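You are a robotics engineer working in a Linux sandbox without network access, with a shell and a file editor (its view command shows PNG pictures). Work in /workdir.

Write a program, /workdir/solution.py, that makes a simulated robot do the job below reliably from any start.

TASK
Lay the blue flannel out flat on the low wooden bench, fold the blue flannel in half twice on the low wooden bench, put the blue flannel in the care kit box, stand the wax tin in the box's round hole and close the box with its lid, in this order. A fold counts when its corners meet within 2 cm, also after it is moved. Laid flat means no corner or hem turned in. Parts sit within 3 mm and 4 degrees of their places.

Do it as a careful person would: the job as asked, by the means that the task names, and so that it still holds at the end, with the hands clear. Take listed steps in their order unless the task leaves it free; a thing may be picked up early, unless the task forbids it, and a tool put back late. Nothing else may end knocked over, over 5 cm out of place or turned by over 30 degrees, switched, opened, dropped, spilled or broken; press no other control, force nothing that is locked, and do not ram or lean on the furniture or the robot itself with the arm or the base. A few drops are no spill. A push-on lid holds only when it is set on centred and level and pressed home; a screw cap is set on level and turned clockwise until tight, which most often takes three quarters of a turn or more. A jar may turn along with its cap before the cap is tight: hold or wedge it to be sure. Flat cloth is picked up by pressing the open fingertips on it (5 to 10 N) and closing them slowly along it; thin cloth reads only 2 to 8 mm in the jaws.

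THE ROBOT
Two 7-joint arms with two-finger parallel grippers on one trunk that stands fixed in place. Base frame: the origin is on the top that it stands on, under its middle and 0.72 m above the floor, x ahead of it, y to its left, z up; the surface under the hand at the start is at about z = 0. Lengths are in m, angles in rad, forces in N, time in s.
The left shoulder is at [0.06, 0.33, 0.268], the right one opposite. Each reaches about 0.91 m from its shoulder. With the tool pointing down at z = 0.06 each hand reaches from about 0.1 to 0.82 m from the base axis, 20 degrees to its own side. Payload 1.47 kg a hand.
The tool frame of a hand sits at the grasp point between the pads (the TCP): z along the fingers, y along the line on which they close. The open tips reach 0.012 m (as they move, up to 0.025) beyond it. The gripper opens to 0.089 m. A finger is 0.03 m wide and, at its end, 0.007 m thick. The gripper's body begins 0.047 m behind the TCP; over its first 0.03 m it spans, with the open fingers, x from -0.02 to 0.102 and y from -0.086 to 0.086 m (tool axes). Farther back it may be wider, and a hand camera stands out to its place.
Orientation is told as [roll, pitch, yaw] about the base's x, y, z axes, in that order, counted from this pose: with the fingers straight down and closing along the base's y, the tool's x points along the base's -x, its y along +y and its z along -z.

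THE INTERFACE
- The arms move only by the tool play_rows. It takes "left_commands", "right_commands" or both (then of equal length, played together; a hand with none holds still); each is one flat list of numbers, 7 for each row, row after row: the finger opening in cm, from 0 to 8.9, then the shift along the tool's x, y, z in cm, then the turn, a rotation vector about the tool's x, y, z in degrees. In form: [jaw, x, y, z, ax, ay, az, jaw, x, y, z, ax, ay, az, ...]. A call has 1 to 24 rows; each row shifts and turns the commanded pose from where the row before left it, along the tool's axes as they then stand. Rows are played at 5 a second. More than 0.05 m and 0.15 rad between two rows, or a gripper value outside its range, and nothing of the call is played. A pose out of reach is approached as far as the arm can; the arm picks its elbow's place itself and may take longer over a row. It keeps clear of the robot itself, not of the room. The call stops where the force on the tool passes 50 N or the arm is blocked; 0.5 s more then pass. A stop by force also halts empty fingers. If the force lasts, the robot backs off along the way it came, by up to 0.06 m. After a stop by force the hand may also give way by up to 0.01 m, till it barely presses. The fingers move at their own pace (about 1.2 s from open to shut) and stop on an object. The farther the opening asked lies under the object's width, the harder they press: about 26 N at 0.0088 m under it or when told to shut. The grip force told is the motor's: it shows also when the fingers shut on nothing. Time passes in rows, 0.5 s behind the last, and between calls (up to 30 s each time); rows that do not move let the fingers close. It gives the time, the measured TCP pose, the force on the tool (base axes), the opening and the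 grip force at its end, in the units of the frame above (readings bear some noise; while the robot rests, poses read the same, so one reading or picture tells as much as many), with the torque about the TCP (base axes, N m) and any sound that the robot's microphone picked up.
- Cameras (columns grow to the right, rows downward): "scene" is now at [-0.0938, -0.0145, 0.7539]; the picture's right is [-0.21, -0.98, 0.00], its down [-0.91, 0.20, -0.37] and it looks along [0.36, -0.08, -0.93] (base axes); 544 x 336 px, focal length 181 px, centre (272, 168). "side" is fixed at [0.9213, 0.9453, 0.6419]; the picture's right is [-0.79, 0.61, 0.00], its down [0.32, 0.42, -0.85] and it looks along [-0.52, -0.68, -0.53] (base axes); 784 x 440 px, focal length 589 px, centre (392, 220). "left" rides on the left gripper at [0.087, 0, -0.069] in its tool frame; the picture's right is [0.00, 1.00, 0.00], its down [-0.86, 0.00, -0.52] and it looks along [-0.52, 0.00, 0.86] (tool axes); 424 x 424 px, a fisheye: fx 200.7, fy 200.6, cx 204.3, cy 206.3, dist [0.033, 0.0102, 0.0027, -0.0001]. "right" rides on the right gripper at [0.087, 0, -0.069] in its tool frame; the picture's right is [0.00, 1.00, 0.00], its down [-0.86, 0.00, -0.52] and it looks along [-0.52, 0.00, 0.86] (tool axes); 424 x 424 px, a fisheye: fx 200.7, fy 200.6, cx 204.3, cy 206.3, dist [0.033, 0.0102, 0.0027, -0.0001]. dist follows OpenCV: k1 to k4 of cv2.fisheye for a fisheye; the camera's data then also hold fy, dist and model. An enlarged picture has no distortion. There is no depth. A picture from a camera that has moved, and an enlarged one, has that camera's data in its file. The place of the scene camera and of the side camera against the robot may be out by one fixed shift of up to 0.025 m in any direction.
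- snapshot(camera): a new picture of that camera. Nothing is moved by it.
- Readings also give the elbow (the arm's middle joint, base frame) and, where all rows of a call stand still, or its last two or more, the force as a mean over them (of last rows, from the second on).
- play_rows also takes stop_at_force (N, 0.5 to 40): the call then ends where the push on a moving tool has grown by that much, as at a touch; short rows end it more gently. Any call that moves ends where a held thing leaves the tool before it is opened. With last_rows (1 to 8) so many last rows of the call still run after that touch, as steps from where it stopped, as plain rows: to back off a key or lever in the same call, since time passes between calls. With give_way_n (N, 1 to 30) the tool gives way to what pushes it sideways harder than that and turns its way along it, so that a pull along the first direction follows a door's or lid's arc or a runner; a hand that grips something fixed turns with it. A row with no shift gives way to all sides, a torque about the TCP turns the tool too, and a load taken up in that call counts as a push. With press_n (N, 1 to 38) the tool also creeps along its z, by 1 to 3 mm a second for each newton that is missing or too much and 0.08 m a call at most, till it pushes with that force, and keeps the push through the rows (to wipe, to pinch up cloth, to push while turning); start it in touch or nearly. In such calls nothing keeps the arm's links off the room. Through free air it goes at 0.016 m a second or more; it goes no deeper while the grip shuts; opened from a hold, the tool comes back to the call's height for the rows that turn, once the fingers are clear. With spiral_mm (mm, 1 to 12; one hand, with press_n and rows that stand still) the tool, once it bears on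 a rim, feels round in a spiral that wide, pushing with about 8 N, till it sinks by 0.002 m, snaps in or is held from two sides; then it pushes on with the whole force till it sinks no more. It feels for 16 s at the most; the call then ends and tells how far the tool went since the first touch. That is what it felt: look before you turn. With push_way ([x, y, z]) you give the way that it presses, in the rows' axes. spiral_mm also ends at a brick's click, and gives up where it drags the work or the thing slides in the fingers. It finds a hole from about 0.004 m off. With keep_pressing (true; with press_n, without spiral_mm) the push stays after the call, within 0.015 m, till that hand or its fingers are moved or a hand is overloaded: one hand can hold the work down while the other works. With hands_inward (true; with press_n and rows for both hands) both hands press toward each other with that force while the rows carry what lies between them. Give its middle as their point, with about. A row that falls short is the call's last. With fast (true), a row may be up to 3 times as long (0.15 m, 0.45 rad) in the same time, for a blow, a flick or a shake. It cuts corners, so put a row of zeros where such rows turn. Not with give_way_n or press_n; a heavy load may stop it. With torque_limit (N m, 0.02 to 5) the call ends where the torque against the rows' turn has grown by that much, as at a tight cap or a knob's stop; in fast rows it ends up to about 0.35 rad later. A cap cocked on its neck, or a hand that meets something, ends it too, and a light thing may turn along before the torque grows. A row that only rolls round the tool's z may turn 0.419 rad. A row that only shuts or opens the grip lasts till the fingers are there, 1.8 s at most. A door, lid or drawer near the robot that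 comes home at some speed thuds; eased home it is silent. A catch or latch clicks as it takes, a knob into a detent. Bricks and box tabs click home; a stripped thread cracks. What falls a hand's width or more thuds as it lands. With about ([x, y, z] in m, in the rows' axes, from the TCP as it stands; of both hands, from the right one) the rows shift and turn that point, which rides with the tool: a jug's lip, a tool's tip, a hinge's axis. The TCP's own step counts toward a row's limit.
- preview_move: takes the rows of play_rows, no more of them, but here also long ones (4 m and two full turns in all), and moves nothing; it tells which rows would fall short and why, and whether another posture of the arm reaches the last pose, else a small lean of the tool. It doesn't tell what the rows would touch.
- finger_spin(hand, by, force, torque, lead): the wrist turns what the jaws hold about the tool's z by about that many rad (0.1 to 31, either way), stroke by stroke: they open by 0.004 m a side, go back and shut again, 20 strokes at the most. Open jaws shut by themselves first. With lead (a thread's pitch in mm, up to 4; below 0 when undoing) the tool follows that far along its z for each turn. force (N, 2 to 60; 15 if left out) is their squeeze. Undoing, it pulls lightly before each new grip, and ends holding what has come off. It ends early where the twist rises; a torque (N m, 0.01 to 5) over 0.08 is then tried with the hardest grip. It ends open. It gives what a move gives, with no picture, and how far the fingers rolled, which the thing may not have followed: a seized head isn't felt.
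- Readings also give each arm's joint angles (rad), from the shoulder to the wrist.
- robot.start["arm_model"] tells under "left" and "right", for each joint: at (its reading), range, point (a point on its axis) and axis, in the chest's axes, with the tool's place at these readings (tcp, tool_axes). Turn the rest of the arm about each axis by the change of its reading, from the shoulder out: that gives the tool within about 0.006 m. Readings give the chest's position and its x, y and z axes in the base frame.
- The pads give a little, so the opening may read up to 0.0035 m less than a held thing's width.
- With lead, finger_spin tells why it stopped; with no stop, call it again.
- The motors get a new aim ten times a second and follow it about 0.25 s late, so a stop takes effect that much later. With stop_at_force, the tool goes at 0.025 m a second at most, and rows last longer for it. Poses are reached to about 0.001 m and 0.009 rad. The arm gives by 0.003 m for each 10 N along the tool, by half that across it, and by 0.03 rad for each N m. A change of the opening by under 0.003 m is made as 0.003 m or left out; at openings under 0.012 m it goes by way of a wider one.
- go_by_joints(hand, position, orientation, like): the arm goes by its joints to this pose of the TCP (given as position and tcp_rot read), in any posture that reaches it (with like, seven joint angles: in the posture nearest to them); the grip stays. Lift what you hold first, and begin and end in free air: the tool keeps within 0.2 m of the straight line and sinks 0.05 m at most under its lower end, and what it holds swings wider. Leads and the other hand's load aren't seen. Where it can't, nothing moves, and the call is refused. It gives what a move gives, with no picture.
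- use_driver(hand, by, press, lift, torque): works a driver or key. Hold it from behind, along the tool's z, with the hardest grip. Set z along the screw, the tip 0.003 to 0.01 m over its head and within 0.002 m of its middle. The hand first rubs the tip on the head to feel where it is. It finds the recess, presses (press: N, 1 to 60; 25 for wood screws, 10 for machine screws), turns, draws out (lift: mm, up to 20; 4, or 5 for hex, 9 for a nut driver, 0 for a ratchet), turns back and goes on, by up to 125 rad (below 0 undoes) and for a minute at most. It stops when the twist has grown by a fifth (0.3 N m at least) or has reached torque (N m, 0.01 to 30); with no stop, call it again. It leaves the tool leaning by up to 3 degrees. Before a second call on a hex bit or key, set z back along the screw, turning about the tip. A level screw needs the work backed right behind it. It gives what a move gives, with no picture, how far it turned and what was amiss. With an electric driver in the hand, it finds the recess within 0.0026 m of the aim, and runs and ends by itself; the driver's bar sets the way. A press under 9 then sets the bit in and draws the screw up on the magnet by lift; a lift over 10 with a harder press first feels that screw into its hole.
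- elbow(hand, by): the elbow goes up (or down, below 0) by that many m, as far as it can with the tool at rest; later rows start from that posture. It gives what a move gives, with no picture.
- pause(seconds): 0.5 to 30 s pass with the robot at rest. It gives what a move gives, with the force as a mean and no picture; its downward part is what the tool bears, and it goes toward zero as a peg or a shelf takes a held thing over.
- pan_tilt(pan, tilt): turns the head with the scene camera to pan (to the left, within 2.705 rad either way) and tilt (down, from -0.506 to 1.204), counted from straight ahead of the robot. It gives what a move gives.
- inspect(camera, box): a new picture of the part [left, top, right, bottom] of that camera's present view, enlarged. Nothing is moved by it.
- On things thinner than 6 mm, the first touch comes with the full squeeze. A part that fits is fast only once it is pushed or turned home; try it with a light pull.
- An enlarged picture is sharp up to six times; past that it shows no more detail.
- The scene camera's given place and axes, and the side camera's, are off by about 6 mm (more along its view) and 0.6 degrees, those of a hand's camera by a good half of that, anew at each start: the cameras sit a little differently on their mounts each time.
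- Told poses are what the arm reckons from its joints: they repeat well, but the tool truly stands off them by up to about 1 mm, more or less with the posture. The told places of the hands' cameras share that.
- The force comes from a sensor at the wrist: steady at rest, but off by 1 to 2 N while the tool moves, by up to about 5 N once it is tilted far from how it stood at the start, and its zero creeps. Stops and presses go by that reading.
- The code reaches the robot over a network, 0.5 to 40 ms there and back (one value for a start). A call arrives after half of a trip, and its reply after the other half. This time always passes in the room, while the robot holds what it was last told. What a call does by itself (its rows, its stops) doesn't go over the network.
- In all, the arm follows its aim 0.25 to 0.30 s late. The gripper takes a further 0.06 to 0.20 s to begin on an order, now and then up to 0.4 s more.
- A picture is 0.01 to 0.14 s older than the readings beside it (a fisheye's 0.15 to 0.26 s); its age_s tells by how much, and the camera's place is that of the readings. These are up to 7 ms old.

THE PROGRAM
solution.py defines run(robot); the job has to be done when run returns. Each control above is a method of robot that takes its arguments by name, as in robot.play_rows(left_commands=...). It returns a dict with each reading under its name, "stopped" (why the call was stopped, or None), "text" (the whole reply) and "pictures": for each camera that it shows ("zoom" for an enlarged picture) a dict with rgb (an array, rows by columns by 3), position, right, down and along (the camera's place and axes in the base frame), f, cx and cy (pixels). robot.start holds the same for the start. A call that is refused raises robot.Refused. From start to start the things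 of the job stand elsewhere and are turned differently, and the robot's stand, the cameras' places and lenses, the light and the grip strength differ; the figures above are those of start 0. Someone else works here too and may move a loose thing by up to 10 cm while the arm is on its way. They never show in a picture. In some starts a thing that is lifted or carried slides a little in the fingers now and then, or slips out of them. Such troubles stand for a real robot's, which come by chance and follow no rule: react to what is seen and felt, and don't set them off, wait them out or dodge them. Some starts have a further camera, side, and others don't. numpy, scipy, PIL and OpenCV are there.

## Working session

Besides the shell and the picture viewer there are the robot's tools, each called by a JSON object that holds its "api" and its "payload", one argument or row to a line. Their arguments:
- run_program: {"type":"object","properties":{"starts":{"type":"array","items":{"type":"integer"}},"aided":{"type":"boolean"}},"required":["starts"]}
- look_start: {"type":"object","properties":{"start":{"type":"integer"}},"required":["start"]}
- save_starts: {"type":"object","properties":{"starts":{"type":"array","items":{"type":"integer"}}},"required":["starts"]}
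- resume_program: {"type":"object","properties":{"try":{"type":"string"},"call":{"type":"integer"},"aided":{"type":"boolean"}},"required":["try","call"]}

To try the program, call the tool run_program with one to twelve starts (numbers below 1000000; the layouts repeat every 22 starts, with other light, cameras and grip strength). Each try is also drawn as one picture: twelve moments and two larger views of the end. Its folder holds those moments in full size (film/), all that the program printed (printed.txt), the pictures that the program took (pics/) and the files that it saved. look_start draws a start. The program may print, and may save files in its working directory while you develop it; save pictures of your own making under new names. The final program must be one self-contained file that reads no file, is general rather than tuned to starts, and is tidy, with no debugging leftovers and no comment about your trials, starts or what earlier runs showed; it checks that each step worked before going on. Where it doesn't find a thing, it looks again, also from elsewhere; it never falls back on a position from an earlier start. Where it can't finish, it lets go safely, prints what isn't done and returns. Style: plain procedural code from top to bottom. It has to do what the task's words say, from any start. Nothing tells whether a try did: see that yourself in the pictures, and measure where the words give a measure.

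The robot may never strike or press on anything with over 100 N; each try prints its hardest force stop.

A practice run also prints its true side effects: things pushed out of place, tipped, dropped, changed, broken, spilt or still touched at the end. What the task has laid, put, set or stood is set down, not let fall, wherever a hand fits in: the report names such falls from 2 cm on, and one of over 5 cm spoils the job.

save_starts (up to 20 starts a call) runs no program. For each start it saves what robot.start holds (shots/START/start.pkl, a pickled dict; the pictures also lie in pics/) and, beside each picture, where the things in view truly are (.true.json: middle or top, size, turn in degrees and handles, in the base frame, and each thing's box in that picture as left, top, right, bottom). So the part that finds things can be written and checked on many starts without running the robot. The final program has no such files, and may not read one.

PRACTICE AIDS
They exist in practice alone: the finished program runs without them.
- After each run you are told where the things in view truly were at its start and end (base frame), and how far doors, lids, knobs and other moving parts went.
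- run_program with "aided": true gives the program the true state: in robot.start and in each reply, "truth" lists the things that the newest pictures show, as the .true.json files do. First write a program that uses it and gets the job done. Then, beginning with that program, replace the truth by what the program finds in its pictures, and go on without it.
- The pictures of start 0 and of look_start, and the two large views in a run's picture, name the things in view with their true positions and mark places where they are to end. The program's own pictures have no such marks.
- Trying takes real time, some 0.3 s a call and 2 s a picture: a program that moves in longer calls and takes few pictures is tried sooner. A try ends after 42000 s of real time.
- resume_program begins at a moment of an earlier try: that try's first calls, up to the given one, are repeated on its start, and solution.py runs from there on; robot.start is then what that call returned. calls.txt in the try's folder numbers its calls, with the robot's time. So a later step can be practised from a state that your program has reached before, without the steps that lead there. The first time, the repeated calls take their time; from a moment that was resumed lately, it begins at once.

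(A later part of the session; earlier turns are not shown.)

View /tmp/a.png

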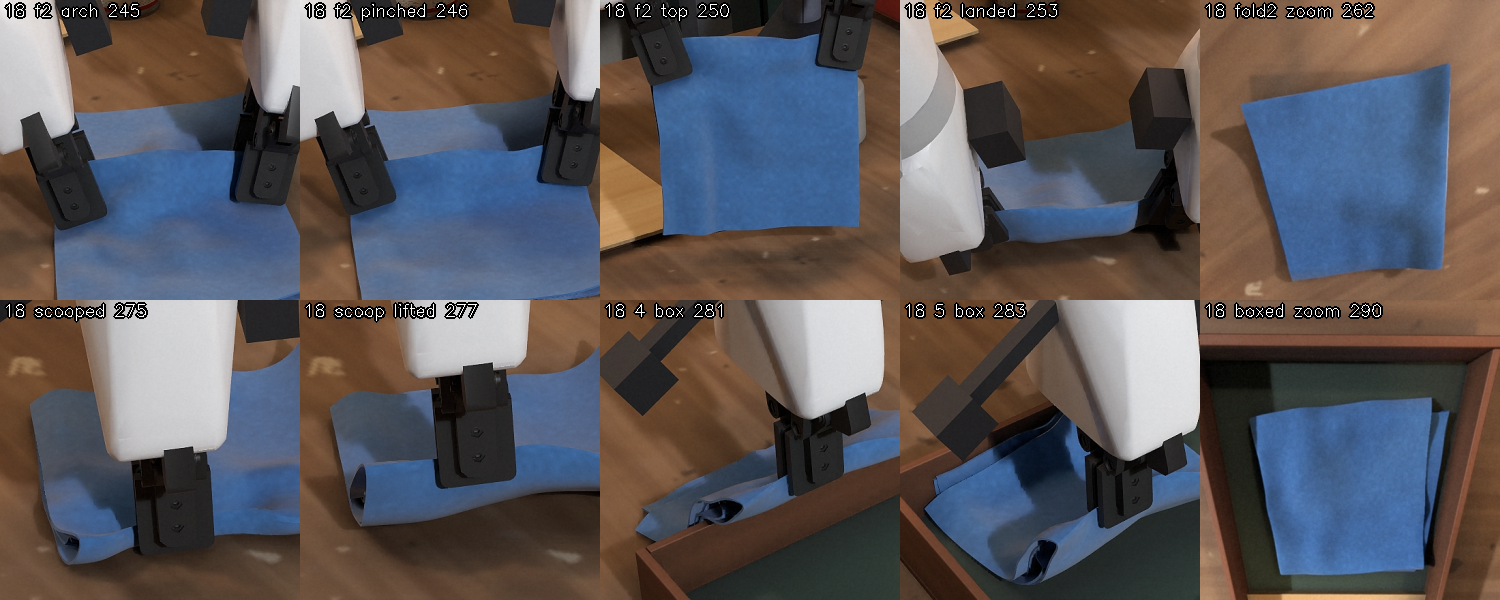

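```bash
cd /workdir; wc -l src/*.py; cat build.py; cat src/head.py src/devlog.py src/vis.py
```

```text
    90 src/base.py
   351 src/clothact.py
   125 src/clothvis.py
    63 src/devlog.py
    45 src/e1.py
    30 src/e2.py
   108 src/e3.py
    20 src/e4.py
   155 src/e5.py
    92 src/e6.py
   100 src/find.py
    22 src/head.py
    28 src/l1.py
    44 src/l2.py
    34 src/l3.py
   281 src/motion.py
    97 src/plan.py
   194 src/rigid.py
   120 src/rigidact.py
   125 src/vis.py
  2124 total
import sys,pickle,ast
main=sys.argv[1]; starts=[int(a) for a in sys.argv[2:]]
import os
parts=['head','devlog','vis','clothvis','motion','rigid','plan','find','clothact','rigidact',main]
s='\n'.join(open(f'/workdir/src/{p}.py').read() for p in parts)
s=s.replace('XORDER',str([pickle.load(open(f'/workdir/shots/{i}/start.pkl','rb'))['left_position'] for i in starts]))
s=s.replace('XVAR',os.environ.get('VAR','{}'))
ast.parse(s); open('/workdir/solution.py','w').write(s)
from itertools import combinations, product

import cv2
import numpy as np
from scipy.ndimage import gaussian_filter1d, map_coordinates, maximum_filter1d
from scipy.optimize import least_squares
from scipy.spatial.transform import Rotation as Rot

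HALF_PX = 0.5
HANDS = ("left", "right")
SHOULDER = {"left": np.array([0.06, 0.33]), "right": np.array([0.06, -0.33])}
FINGERS_DOWN = np.diag([-1.0, 1.0, -1.0])
TIP = 0.025                      # the shut fingertips lie this far beyond the TCP
OPEN = 0.089
SIDE = 0.295                     # of the square flannel

ROBOT = {}                       # the robot and its newest readings
JAW = {"left": OPEN, "right": OPEN}


class Trouble(Exception):
    """A step that could not be finished."""

import pickle, time, traceback
np.set_printoptions(precision=4, suppress=True, linewidth=200)
EVENTS = []
TAG = [""]
SIDECAM = {}
T0 = time.time()

def log(*a):
    with open("log.txt", "a") as f:
        print(f"[{ROBOT.get('clock', 0):6.1f} {time.time() - T0:5.0f}]", *a, file=f)

def note_picture(pic):
    EVENTS.append({"tag": TAG[0], "camera": pic["camera"], "position": pic["position"], "cx": pic["cx"], "clock": ROBOT["clock"], "truth": ROBOT.get("truth"),
                   "mount": {k: v.copy() for k, v in MOUNT.items()}, "pose": {h: measured(h) for h in HANDS}})
    pickle.dump(EVENTS, open("events.pkl", "wb"))

def truth(name):
    for e in [ROBOT] + EVENTS[::-1] + [ROBOT["robot"].start]:
        for t in e.get("truth") or []:
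            if t["name"] == name:
                return t

def show(tag, *hands):
    for h in hands or HANDS:
        log(tag, h, measured(h), "F", ROBOT[h + "_wrist_force"], "w", ROBOT[h + "_grip_width"], ROBOT[h + "_grasp_force"], "q", ROBOT[h + "_joint angles"])

def spy(tag, point, size=0.2):
    start = SIDECAM or ROBOT["robot"].start["pictures"]
    if "side" not in start:
        return
    TAG[0] = tag
    pic = start["side"]
    u, v = project(pic, point)
    r = size * pic["f"] / np.linalg.norm(point - pic["position"])
    box = np.clip([u - r, v - r * 0.56, u + r, v + r * 0.56], 0, [784, 440, 784, 440])
    if box[2] - box[0] > 20 and box[3] - box[1] > 10:
        picture("side", box)
    t = truth("blue flannel")
    log(tag, "true", t["own_corners"], t["top_z"], t["lies_open"])

STAT = []
V = {}

def check(name, place, share):
    t = truth({"box": "care kit box", "lid": "maple box lid", "tin": "red wax tin"}[name])
    if t:
        log("check", name, TAG[0], "share %.2f" % share, "err mm", ((place[:2] - t["centre"][:2]) * 1000).round(1), "deg", np.degrees(wrap(place[2] - np.radians(t["yaw"]), np.pi)).round(1) * (name != "tin"),
            "z", place[3].round(4), place[4:], "true", t["centre"], t["tilt"])

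def cloth_stat(tag, view=None):
    t = truth("blue flannel")
    if t:
        oc = np.array(t["own_corners"])
        d = np.sort(np.linalg.norm(oc[:, None] - oc[None], axis=-1)[np.triu_indices(4, 1)])
        log(tag, "true", t["own_corners"], t["lies_open"], t["top_z"])
        STAT.append("%s%s o%.2f z%.0f\n" % (tag, (d * 1000).round().astype(int), t["lies_open"], t["top_z"] * 1000))
        return d, t["lies_open"]

def note_call(name):
    if name not in ("snapshot", "inspect"):
        with open("moves.txt", "a") as f:
            print("%.1f" % ROBOT["clock"], name, *[x for h in HANDS for x in (h[0], measured(h)[:4].round(3), np.round(ROBOT[h + "_joint angles"], 2), ROBOT[h + "_grip_width"], ROBOT[h + "_grasp_force"])], file=f)

# ---------------------------------------------------------------- cameras

MOUNT = {"left": np.zeros(6), "right": np.zeros(6)}


def frame(pic, mount=None):
    """Place and axes (columns: right, down, along) of a picture's camera, with the mount's error taken out."""
    axes = np.stack([pic["right"], pic["down"], pic["along"]], 1)
    if mount is None:
        mount = MOUNT.get(pic.get("camera"), np.zeros(6))
    return pic["position"] + axes @ mount[:3], axes @ Rot.from_rotvec(mount[3:]).as_matrix()


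def bend(pic, t):
    k = pic["dist"]
    return t * (1 + k[0] * t**2 + k[1] * t**4 + k[2] * t**6 + k[3] * t**8)


def project(pic, points, mount=None):
    eye, axes = frame(pic, mount)
    d = (np.asarray(points, float) - eye) @ axes
    if pic.get("model") == "fisheye":
        r = np.hypot(d[..., 0], d[..., 1]) + 1e-12
        scale = bend(pic, np.arctan2(r, d[..., 2])) / r
    else:
        scale = 1 / np.maximum(d[..., 2], 1e-6)
    return d[..., :2] * scale[..., None] * [pic["f"], pic.get("fy", pic["f"])] + [pic["cx"] - HALF_PX, pic["cy"] - HALF_PX]


def rays(pic, pixels, mount=None):
    eye, axes = frame(pic, mount)
    xy = (np.asarray(pixels, float) - [pic["cx"] - HALF_PX, pic["cy"] - HALF_PX]) / [pic["f"], pic.get("fy", pic["f"])]
    if pic.get("model") == "fisheye":
        r = np.linalg.norm(xy, axis=-1, keepdims=True) + 1e-12
        grid = np.linspace(0, 1.5, 600)
        xy = xy / r * np.tan(np.interp(r, bend(pic, grid), grid))
    d = np.concatenate([xy, np.ones_like(xy[..., :1])], -1) @ axes.T
    return eye, d / np.linalg.norm(d, axis=-1, keepdims=True)


def on_plane(pic, pixels, z, mount=None):
    eye, d = rays(pic, pixels, mount)
    return eye + d * ((z - eye[2]) / d[..., 2:])


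def clear_view(pic, pixels):
    """Which pixels show the room, and not the gripper or the lens's rim."""
    u, v = pixels[..., 0], pixels[..., 1]
    h, w = pic["rgb"].shape[:2]
    ok = (u >= 1) & (v >= 1) & (u <= w - 2) & (v <= h - 2)
    if pic.get("model") == "fisheye":
        ok &= (np.hypot(u - pic["cx"], v - pic["cy"]) < 212) & (v < pic["cy"] + 22)
    return ok


def top_view(pic, centre, half, z, cell=0.001):
    """The picture laid on the plane at height z: image (rows along x, columns along y), valid mask, cell centres."""
    steps = (np.arange(int(round(2 * half / cell))) + 0.5) * cell - half
    x, y = np.meshgrid(centre[0] + steps, centre[1] + steps, indexing="ij")
    points = np.stack([x, y, np.full_like(x, z)], -1)
    uv = project(pic, points).astype(np.float32)
    image = cv2.remap(np.ascontiguousarray(pic["rgb"], np.float32), uv[..., 0], uv[..., 1], cv2.INTER_CUBIC)
    return np.clip(image, 0, 255), clear_view(pic, uv), points


def peak_offset(a, b, c):
    return 0.5 * (a - c) / min(a - 2 * b + c, -1e-9)


def long_edges(fine, valid):
    """Where a band-passed view shows the outlines of things, as against the small marks of the bench."""
    strong = ((np.abs(fine) > 0.07) & valid).astype(np.uint8)
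    _, labels, stats, _ = cv2.connectedComponentsWithStats(strong)
    long = np.maximum(stats[:, cv2.CC_STAT_WIDTH], stats[:, cv2.CC_STAT_HEIGHT]) > 35
    long[0] = False
    return long[labels]


def calibrate(camera, pics, centre):
    """Finds how a camera really sits on its hand, from the bench's marks as several pictures show them."""
    size, reach = 11, 15
    matches = []
    views = []
    for pic in pics:
        image, valid, points = top_view(pic, centre, 0.32, 0.0)
        grey = np.log(image.mean(2) + 8)
        fine = cv2.GaussianBlur(grey, (0, 0), 1.3) - cv2.GaussianBlur(grey, (0, 0), 6)
        valid &= np.linalg.norm(points[..., :2] - pic["position"][:2], axis=-1) < 1.3 * pic["position"][2]
        valid &= (image[..., 0] > image[..., 2]) & ~long_edges(fine, valid)
        views.append((fine, cv2.erode(valid.astype(np.uint8), np.ones((2 * size + 5,) * 2), borderValue=0)))
    for a, b in combinations(range(len(pics)), 2):
        both = views[a][1] & views[b][1] & (camera in (pics[a]["camera"], pics[b]["camera"]))
        both[:size + reach] = both[-size - reach:] = both[:, :size + reach] = both[:, -size - reach:] = 0
        spots = cv2.goodFeaturesToTrack(views[a][0], 120, 0.001, 14, mask=both, blockSize=9)
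        for j, i in ([] if spots is None else spots[:, 0].astype(int)):
            patch = views[a][0][i - size:i + size + 1, j - size:j + size + 1]
            wide = size + reach
            score = cv2.matchTemplate(views[b][0][i - wide:i + wide + 1, j - wide:j + wide + 1], patch, cv2.TM_CCOEFF_NORMED)
            m, n = np.unravel_index(score.argmax(), score.shape)
            rivals = score[np.hypot(*(np.indices(score.shape) - [[[m]], [[n]]])) > 4.5].max()
            if score[m, n] < max(0.7, rivals + 0.15) or not (0 < m < 2 * reach and 0 < n < 2 * reach):
                continue
            shift = [m - reach + peak_offset(*score[m - 1:m + 2, n]), n - reach + peak_offset(*score[m, n - 1:n + 2]), 0]
            matches.append((a, b, project(pics[a], points[i, j]), project(pics[b], points[i, j] + 0.001 * np.array(shift))))
    if len(matches) < 20:
        return False
    index = np.array([m[:2] for m in matches])
    pixels = np.array([m[2:] for m in matches])

    def misfit(mount):
        seen = np.zeros((len(matches), 2, 2))
        for k, pic in enumerate(pics):
            seen[index == k] = on_plane(pic, pixels[index == k], 0.0, mount if pic["camera"] == camera else None)[:, :2]
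        return np.r_[(seen[:, 0] - seen[:, 1]).ravel() * 1000, mount[:3] * 100, mount[3:] * 60]

    mount = np.zeros(6)
    for scale in (3.0, 1.0, 0.4):
        mount = least_squares(misfit, mount, loss="cauchy", f_scale=scale, x_scale=0.003).x
    agree = np.linalg.norm(misfit(mount)[:-6].reshape(-1, 2), axis=1) < 1.0
    log("calibration", len(matches), agree.sum(), np.median(np.abs(misfit(mount)[:-6])), mount * 1000)
    if agree.sum() < 15:
        return False
    MOUNT[camera] = mount
    return True
```

```bash
cd /workdir; cat src/clothvis.py src/motion.py
```

```text
# ---------------------------------------------------------------- seeing the flannel

def tints(image):
    """Logarithms of green to red and of blue to green: colour, whatever the brightness."""
    image = cv2.GaussianBlur(image, (0, 0), 0.8) + 3
    return np.log(image[..., 1] / image[..., 0]), np.log(image[..., 2] / image[..., 1])


def cloth_mask(image, valid, least_blue=-0.13):
    """The flannel in a top view: the bluish patch that holds the most plain blue."""
    green, blue = tints(image)
    core = valid & (blue > 0.03) & (green + blue > 0.15) & (image[..., 2] > 25)
    loose = (valid & (blue > least_blue) & (green + blue > -0.12)).astype(np.uint8)
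    count, labels = cv2.connectedComponents(cv2.morphologyEx(loose, cv2.MORPH_OPEN, np.ones((2, 2))) & loose, connectivity=4)
    votes = np.bincount(labels[core], minlength=count)
    votes[0] = 0
    if votes.max() < 300:
        return np.zeros_like(loose)
    mask = cv2.dilate((labels == votes.argmax()).astype(np.uint8), np.ones((3, 3))) & loose
    outlines = cv2.findContours(mask, cv2.RETR_EXTERNAL, cv2.CHAIN_APPROX_NONE)[0]
    return cv2.drawContours(np.zeros_like(mask), [max(outlines, key=cv2.contourArea)], -1, 1, cv2.FILLED)


def outline_of(mask, points):
    """The outline of a mask in the base frame, counter-clockwise, a point every millimetre."""
    cells = max(cv2.findContours(mask, cv2.RETR_EXTERNAL, cv2.CHAIN_APPROX_NONE)[0], key=len)[:, 0]
    line = gaussian_filter1d(points[cells[:, 1], cells[:, 0], :2], 1.0, axis=0, mode="wrap")
    if cross(line, np.roll(line, -1, 0)).sum() < 0:
        line = line[::-1]
    line = np.vstack([line, line[:1]])
    run = np.r_[0, np.cumsum(np.linalg.norm(np.diff(line, axis=0), axis=1))]
    at = np.arange(0, run[-1], 0.001)
    return np.stack([np.interp(at, run, line[:, 0]), np.interp(at, run, line[:, 1])], 1)


def cross(a, b):
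    return a[..., 0] * b[..., 1] - a[..., 1] * b[..., 0]


def unit(v):
    return np.asarray(v, float) / (np.linalg.norm(v) + 1e-12)


def fit_line(points):
    """Middle, direction (from the first point to the last) and scatter of a run of points."""
    middle = points.mean(0)
    _, spread, axes = np.linalg.svd(points - middle, full_matrices=False)
    return middle, axes[0] * np.sign(axes[0] @ (points[-1] - points[0])), spread[1] / np.sqrt(len(points))


def meet(p, d, q, e):
    return p + d * cross(q - p, e) / (cross(d, e) + 1e-12)


def cloth_view(pic, centre, half=0.3, z=0.002):
    """What one picture shows of the flannel, or None."""
    image, valid, points = top_view(pic, centre, half, z)
    mask = cloth_mask(image, valid)
    if mask.sum() < 3000:
        return None
    rim = cv2.erode(valid.astype(np.uint8), np.ones((7, 7)), borderValue=0) == 0
    return {"pic": pic, "z": z, "image": image, "mask": mask, "points": points, "rim": rim, "outline": outline_of(mask, points),
            "whole": not (mask.astype(bool) & rim).any(), "area": mask.sum() * 1e-6, "centre": points[mask > 0][:, :2].mean(0)}


def sample(view, grid, xy):
    cells = np.round((np.asarray(xy) - view["points"][0, 0, :2]) / 0.001).astype(int).clip(0, len(grid) - 1)
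    return grid[cells[..., 0], cells[..., 1]]


def tips_of(view):
    """The pointed places of the outline, with what tells a true corner from the end of a fold."""
    line = view["outline"]
    count = len(line)
    back, ahead = line - np.roll(line, 9, 0), np.roll(line, -9, 0) - line
    turn = np.arctan2(cross(back, ahead), (back * ahead).sum(1))
    shade = cv2.GaussianBlur(np.log(view["image"][..., 2] + 8), (0, 0), 1.5)
    slope = np.hypot(*np.gradient(shade))
    depth = cv2.distanceTransform(view["mask"], cv2.DIST_L2, 3)
    tips = []
    for k in np.flatnonzero((turn > 0.65) & (turn == maximum_filter1d(turn, 17, mode="wrap"))):
        if sample(view, view["rim"], line[k]):
            continue
        sides = []
        for way in (1, -1):
            middle, direction, scatter = fit_line(line[(k + way * np.arange(3, 17)) % count])
            straight = 16
            for length in range(20, 64, 4):
                longer = fit_line(line[(k + way * np.arange(3, length + 1)) % count])
                if longer[2] > 0.0006:
                    break
                straight = length
                if length <= 32:
                    middle, direction, scatter = longer
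            sides.append((middle, direction, straight))
        (p, d, run_d), (q, e, run_e) = sides
        point = meet(p, d, q, e)
        blunt = np.linalg.norm(point - line[k])
        if blunt > 0.008:
            point = line[k]
        inside = (np.linalg.norm(view["points"][..., :2] - point, axis=-1) < 0.035) & (depth > 4)
        tips.append({"point": point, "inward": unit(d + e), "angle": np.degrees(np.arccos(np.clip(d @ e, -1, 1))), "blunt": blunt,
                     "straight": sorted([run_d, run_e]), "creased": np.percentile(slope[inside], 90) if inside.sum() > 20 else 0.1,
                     "along": k})
    return tips


def corners_of(view):
    """The four corners of a flannel that lies squarely, counter-clockwise, each from the two edges next to it."""
    line = view["outline"]
    rough = cv2.boxPoints(cv2.minAreaRect((line * 1000).astype(np.float32))).astype(float) / 1000
    if cross(rough[1] - rough[0], rough[2] - rough[1]) < 0:
        rough = rough[::-1]
    corners = []
    for k in range(4):
        ways = [unit(rough[(k + 1) % 4] - rough[k]), unit(rough[k - 1] - rough[k])]
        edges = []
        for way, inward in (ways, ways[::-1]):
            along, inside = (line - rough[k]) @ way, (line - rough[k]) @ inward
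            near = (along > 0.018) & (along < 0.07) & (inside < np.minimum(0.8 * along, 0.035))
            edges.append(fit_line(line[near])[:2] if near.sum() > 15 else (rough[k], way))
        point = meet(*edges[0], *edges[1])
        corners.append(point if np.linalg.norm(point - rough[k]) < 0.05 else rough[k])
    return np.array(corners)

# ---------------------------------------------------------------- moving
# A pose is [x, y, z, yaw, lean x, lean y, opening]: the place of the shut fingertips, the unwrapped turn about the
# vertical, a lean as a level rotation vector, and the finger opening.

STILL = np.array([0.003, 0.003, 0.003, 0.02, 0.02, 0.02])


def call(name, **arguments):
    reply = getattr(ROBOT["robot"], name)(**arguments)
    ROBOT.update(reply)
    note_call(name)
    return reply


def other(hand):
    return HANDS[hand == "left"]


def heading(angle):
    return np.array([np.cos(angle), np.sin(angle)])


def angle_of(v):
    return np.arctan2(v[..., 1], v[..., 0])


def wrap(angle, period=2 * np.pi):
    return (angle + period / 2) % period - period / 2


def left_of(v):
    return np.stack([-v[..., 1], v[..., 0]], -1)


def pose(xy, z, yaw, jaw, toward=(0.0, 0.0)):
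    """toward: the level direction that the wrist leans to, as long as the lean in rad."""
    return np.array([xy[0], xy[1], z, yaw, -toward[1], toward[0], jaw], float)


def tool_axes(p):
    return (Rot.from_rotvec([p[4], p[5], 0]) * Rot.from_euler("z", p[3])).as_matrix() @ FINGERS_DOWN


def pose_of(tip, axes, about, jaw):
    """The pose of fingertips with these tool axes, its yaw within half a turn of about."""
    lean = np.cross([0, 0, 1.0], -axes[:, 2])
    lean = unit(lean) * np.arctan2(np.linalg.norm(lean), -axes[2, 2])
    upright = Rot.from_rotvec(-lean).as_matrix() @ axes @ FINGERS_DOWN
    return np.r_[tip, about + wrap(angle_of(upright[:2, 0]) - about), lean[:2], jaw]


def measured(hand):
    axes = Rot.from_euler("xyz", ROBOT[hand + "_tcp_rot"]).as_matrix() @ FINGERS_DOWN
    tip = np.array(ROBOT[hand + "_position"]) + TIP * axes[:, 2]
    wrist = ROBOT[hand + "_joint angles"][6] * (1 if hand == "left" else -1)
    return pose_of(tip, axes, angle_of(tip[:2] - SHOULDER[hand]) - np.pi + wrist, JAW[hand])


def width(hand):
    return ROBOT[hand + "_grip_width"]


def changed(p, xy=None, z=None, yaw=None, jaw=None, toward=None):
    return pose(p[:2] if xy is None else xy, p[2] if z is None else z, p[3] if yaw is None else yaw,
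                p[6] if jaw is None else jaw, (p[5], -p[4]) if toward is None else toward)


def play(tracks, **options):
    """Plays rows of poses, one list for each hand that moves."""
    rows = {}
    for hand, track in tracks.items():
        track = [measured(hand)] + list(track)
        axes = [tool_axes(p) for p in track]
        tcp = [p[:3] - TIP * a[:, 2] for p, a in zip(track, axes)]
        rows[hand] = [[np.clip(track[k + 1][6], 0, OPEN) * 100, *(axes[k].T @ (tcp[k + 1] - tcp[k]) * 100),
                       *Rot.from_matrix(axes[k].T @ axes[k + 1]).as_rotvec(degrees=True)] for k in range(len(track) - 1)]
    for first in range(0, len(rows[hand]), 24):
        part = {hand: np.round(r[first:first + 24], 4) for hand, r in rows.items()}
        reply = call("play_rows", **{hand + "_commands": r.ravel().tolist() for hand, r in part.items()}, **options)
        JAW.update({hand: r[-1, 0] / 100 for hand, r in part.items()})
        if reply["stopped"]:
            log("stopped", reply["stopped"])
            return reply["stopped"]
    for hand, track in tracks.items():
        if np.linalg.norm((measured(hand) - track[-1])[:3]) > 0.012 and "press_n" not in options:
            log("fell short", hand, track[-1], reply["text"])
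            return "the %s hand fell short" % hand
    return None


def move(paths, step=0.04, turn=0.13, jaw_step=1.0, rest=0, **options):
    """Moves one hand or both through the given poses in straight lines; tells why it was stopped, if it was."""
    paths = {hand: np.vstack([measured(hand), path]) for hand, path in paths.items()}
    tracks = {hand: [] for hand in paths}
    steps = np.broadcast_to(step, len(next(iter(paths.values()))) - 1)
    for k, length in enumerate(steps):
        count = 1
        for path in paths.values():
            d = path[k + 1] - path[k]
            count = max(count, np.linalg.norm(d[:3]) / length, np.linalg.norm(d[3:6]) / turn, abs(d[6]) / jaw_step)
        count = int(np.ceil(count - 1e-6))
        for hand, path in paths.items():
            tracks[hand] += list(np.linspace(path[k], path[k + 1], count + 1)[1:])
    return play({hand: track + track[-1:] * rest for hand, track in tracks.items()}, **options)


def segment_gap(a, b, c, d):
    """Distance between the segments ab and cd; below zero where they cross."""
    def to_segment(p, s, t):
        along = np.clip(((p - s) * (t - s)).sum(-1) / (((t - s) ** 2).sum(-1) + 1e-12), 0, 1)
        return np.linalg.norm(p - s - along[..., None] * (t - s), axis=-1)
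    gap = np.minimum(np.minimum(to_segment(a, c, d), to_segment(b, c, d)), np.minimum(to_segment(c, a, b), to_segment(d, a, b)))
    crossing = (cross(b - a, c - a) * cross(b - a, d - a) < 0) & (cross(d - c, a - c) * cross(d - c, b - c) < 0)
    return np.where(crossing, -gap, gap)


def reach_room(hand, xy):
    """How far inside its upright working range a hand is at this place."""
    out = np.linalg.norm(xy - SHOULDER[hand], axis=-1)
    return np.minimum(np.minimum(0.71 - out, out - 0.25), np.minimum(np.linalg.norm(xy - SHOULDER[other(hand)], axis=-1), np.linalg.norm(xy, axis=-1)) - 0.16)


def pair_room(left, right):
    apart = segment_gap(SHOULDER["left"], left, SHOULDER["right"], right) - 0.10
    return np.minimum(np.minimum(reach_room("left", left), reach_room("right", right)), apart)


def hand_balls(hand, p):
    """Balls that enclose a hand and its forearm: centres and radii."""
    linkage = 0.025 + p[6] / 2
    local = np.array([[0, 0, -0.015, 0.02], [0, linkage, -0.06, 0.02], [0, -linkage, -0.06, 0.02], [0, 0.02, -0.1, 0.04],
                      [0, -0.02, -0.1, 0.04], [0, 0.02, -0.14, 0.04], [0, -0.02, -0.14, 0.04], [0, 0, -0.2, 0.047], [0, 0, -0.26, 0.05],
                      [0.094, 0, -0.11, 0.025], [0.06, 0, -0.135, 0.015], [-0.036, 0, -0.125, 0.023]])
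    centres = p[:3] + local[:, :3] @ tool_axes(p).T
    back = np.r_[SHOULDER[hand], 0.55] - centres[8]
    forearm = centres[8] + np.outer([0.076, 0.15, 0.22, 0.29], unit(back))
    return np.vstack([centres, forearm]), np.r_[local[:, 3], [0.058] * 4]


def hands_gap(left, right):
    (a, ra), (b, rb) = hand_balls("left", left), hand_balls("right", right)
    return (np.linalg.norm(a[:, None] - b[None], axis=-1) - ra[:, None] - rb[None]).min()


def way_gap(left, right):
    """The least gap between the hands along two paths that are followed together."""
    return min(hands_gap(a, b) for k in range(len(left) - 1)
               for a, b in zip(np.linspace(left[k], left[k + 1], 9), np.linspace(right[k], right[k + 1], 9)))


def wrist_room(hand, path):
    """How far the wrist stays from the ends of its turn along a path."""
    path = np.atleast_2d(path)
    return (3.05 - np.abs(path[:, 3] - angle_of(path[:, :2] - SHOULDER[hand]) + np.pi)).min()


def leaned(hand, p):
    """The pose with the wrist leaned toward the shoulder as far as the reach asks."""
    out = p[:2] - SHOULDER[hand]
    short = np.linalg.norm(out) - (0.056 + np.sqrt(0.649**2 - (p[2] + 0.004) ** 2))
    return p if short <= 0 else changed(p, toward=-unit(out) * min(short / 0.24, 0.6))


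def turned(path, by):
    return np.asarray(path) + [0, 0, 0, by, 0, 0, 0]


def best_turn(hand, path, period=np.pi):
    """The path with the hand turned by whole periods so that the wrist has room and least to turn."""
    now = measured(hand)[3]
    choices = [turned(path, k * period) for k in range(-8, 9)]
    return min(choices, key=lambda c: abs(np.atleast_2d(c)[0, 3] - now) - 30 * min(wrist_room(hand, c) - 0.4, 0))


def best_turns(paths):
    """As best_turn for two hands, which also have to keep clear of each other; None where they can't."""
    choices = {hand: [c for c in (turned(paths[hand], k * np.pi) for k in range(-5, 6)) if wrist_room(hand, c) > 0] for hand in HANDS}
    best, least = None, np.inf
    for left, right in product(choices["left"], choices["right"]):
        gap = way_gap(left, right)
        cost = -300 * min(gap - 0.025, 0) + sum(abs(c[0, 3] - measured(hand)[3]) - 20 * min(wrist_room(hand, c) - 0.4, 0)
                                                for hand, c in zip(HANDS, (left, right)))
        if gap > 0.004 and cost < least:
            best, least = {"left": left, "right": right}, cost
    return best


def within_turn(hand, xy, yaw):
    toward = angle_of(xy - SHOULDER[hand])
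    return np.clip(yaw, toward - 5.6, toward - 0.65)


def parked(hand):
    xy, now = SHOULDER[hand] + 0.33 * heading(-0.6 if hand == "right" else 0.45), measured(hand)
    return pose(xy, 0.2, within_turn(hand, xy, now[3]), now[6])


def arc(hand, start, end):
    """About the poses that a hand passes when its joints turn evenly from one pose to the other."""
    path, out = np.linspace(start, end, 12), np.array([start[:2], end[:2]]) - SHOULDER[hand]
    path[:, :2] = SHOULDER[hand] + (np.linspace(*np.linalg.norm(out, axis=1), 12) * heading(np.linspace(*angle_of(out), 12))).T
    return path


def go(hand, p):
    """Brings a hand to a pose by its joints, with the elbow above the line from the shoulder to the hand."""
    if (np.abs(p - measured(hand))[:6] < STILL).all() and abs(ROBOT[hand + "_joint angles"][2]) < 0.2:
        return
    axes, out, sign = tool_axes(p), angle_of(p[:2] - SHOULDER[hand]), -1 if hand == "left" else 1
    try:
        stopped = call("go_by_joints", hand=hand, position=(p[:3] - TIP * axes[:, 2]).tolist(),
                       orientation=Rot.from_matrix(axes @ FINGERS_DOWN).as_euler("xyz").tolist(),
                       like=[sign * out, 0.1, 0, 2.1, 0, 0.9, sign * (out - p[3] - np.pi)])["stopped"]
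    except ROBOT["robot"].Refused as refusal:
        log("refused", hand, p, refusal)
        STAT.append("refused")
        stopped = move({hand: arc(hand, measured(hand), changed(p, jaw=JAW[hand]))[1:]})
    if stopped:
        raise Trouble("the %s hand was stopped on its way: %s" % (hand, stopped))


def route_gap(route):
    """The least gap between the hands when they go to these poses one after the other."""
    at, least = {hand: measured(hand) for hand in HANDS}, np.inf
    for hand, goal in route:
        for at[hand] in arc(hand, at[hand], goal)[1:]:
            least = min(least, hands_gap(at["left"], at["right"]))
    return least


def travel(goals):
    """Brings hands to new poses, well above the bench and clear of each other."""
    legs, aside = list(goals.items()), [(hand, parked(hand)) for hand in goals]
    routes = [before + after for before in ([], aside[:1], aside[1:], aside, aside[::-1]) for after in (legs, legs[::-1])]
    now = {hand: measured(hand) for hand in HANDS}
    last = hands_gap(*({**now, **goals}[hand] for hand in HANDS))
    route = max(routes, key=lambda route: min(route_gap(route), 0.03, last - 0.002))
    if route_gap(route) < min(0.0, hands_gap(now["left"], now["right"]) - 0.002):
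        raise Trouble("the hands would meet")
    for hand, goal in route:
        go(hand, goal)


def settle(hand, jaw):
    """Waits till the hand is still enough for a picture."""
    play({hand: [changed(measured(hand), jaw=jaw)]})


def picture(camera, box=None):
    reply = call("snapshot", camera=camera) if box is None else call("inspect", camera=camera, box=[int(v) for v in box])
    pic = dict(reply["pictures"][camera if box is None else "zoom"], camera=camera)
    note_picture(pic)
    return pic


def enlarged(pic, points):
    """A new, enlarged picture of the part of a camera's present view that holds these points."""
    uv = project(pic, points)
    size = np.clip(np.ptp(uv, axis=0).max(), 72, 420)
    corner = np.clip((uv.min(0) + uv.max(0) - size) / 2, 0, 423 - size)
    return picture(pic["camera"], [*corner, *(corner.astype(int) + int(size))])


def look_pose(hand, xy, height, yaw, ahead=None, aside=0.0):
    """The pose that holds the hand's camera at this height with the place that far ahead of it and to its left, or as near
    to that as the robot's own body allows."""
    ahead = 0.13 * height if ahead is None else ahead
    xy = xy + (0.087 - ahead) * heading(yaw) - aside * left_of(heading(yaw))
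    for post, least in ((np.zeros(2), 0.17), (SHOULDER[other(hand)], 0.23), (SHOULDER[hand], 0.25)):
        xy = post + unit(xy - post) * max(np.linalg.norm(xy - post), least)
    return leaned(hand, pose(xy, height - 0.094, within_turn(hand, xy, yaw), OPEN))


def look_down(xy, height, yaw=None, **offsets):
    """A picture from the left hand above a place, with the right hand out of the way."""
    xy = np.asarray(xy, float)[:2]
    yaw = within_turn("left", xy, measured("left")[3] if yaw is None else yaw)
    travel({"right": parked("right"), "left": look_pose("left", xy, height, yaw, **offsets)})
    settle("left", OPEN)
    return picture("left")
```

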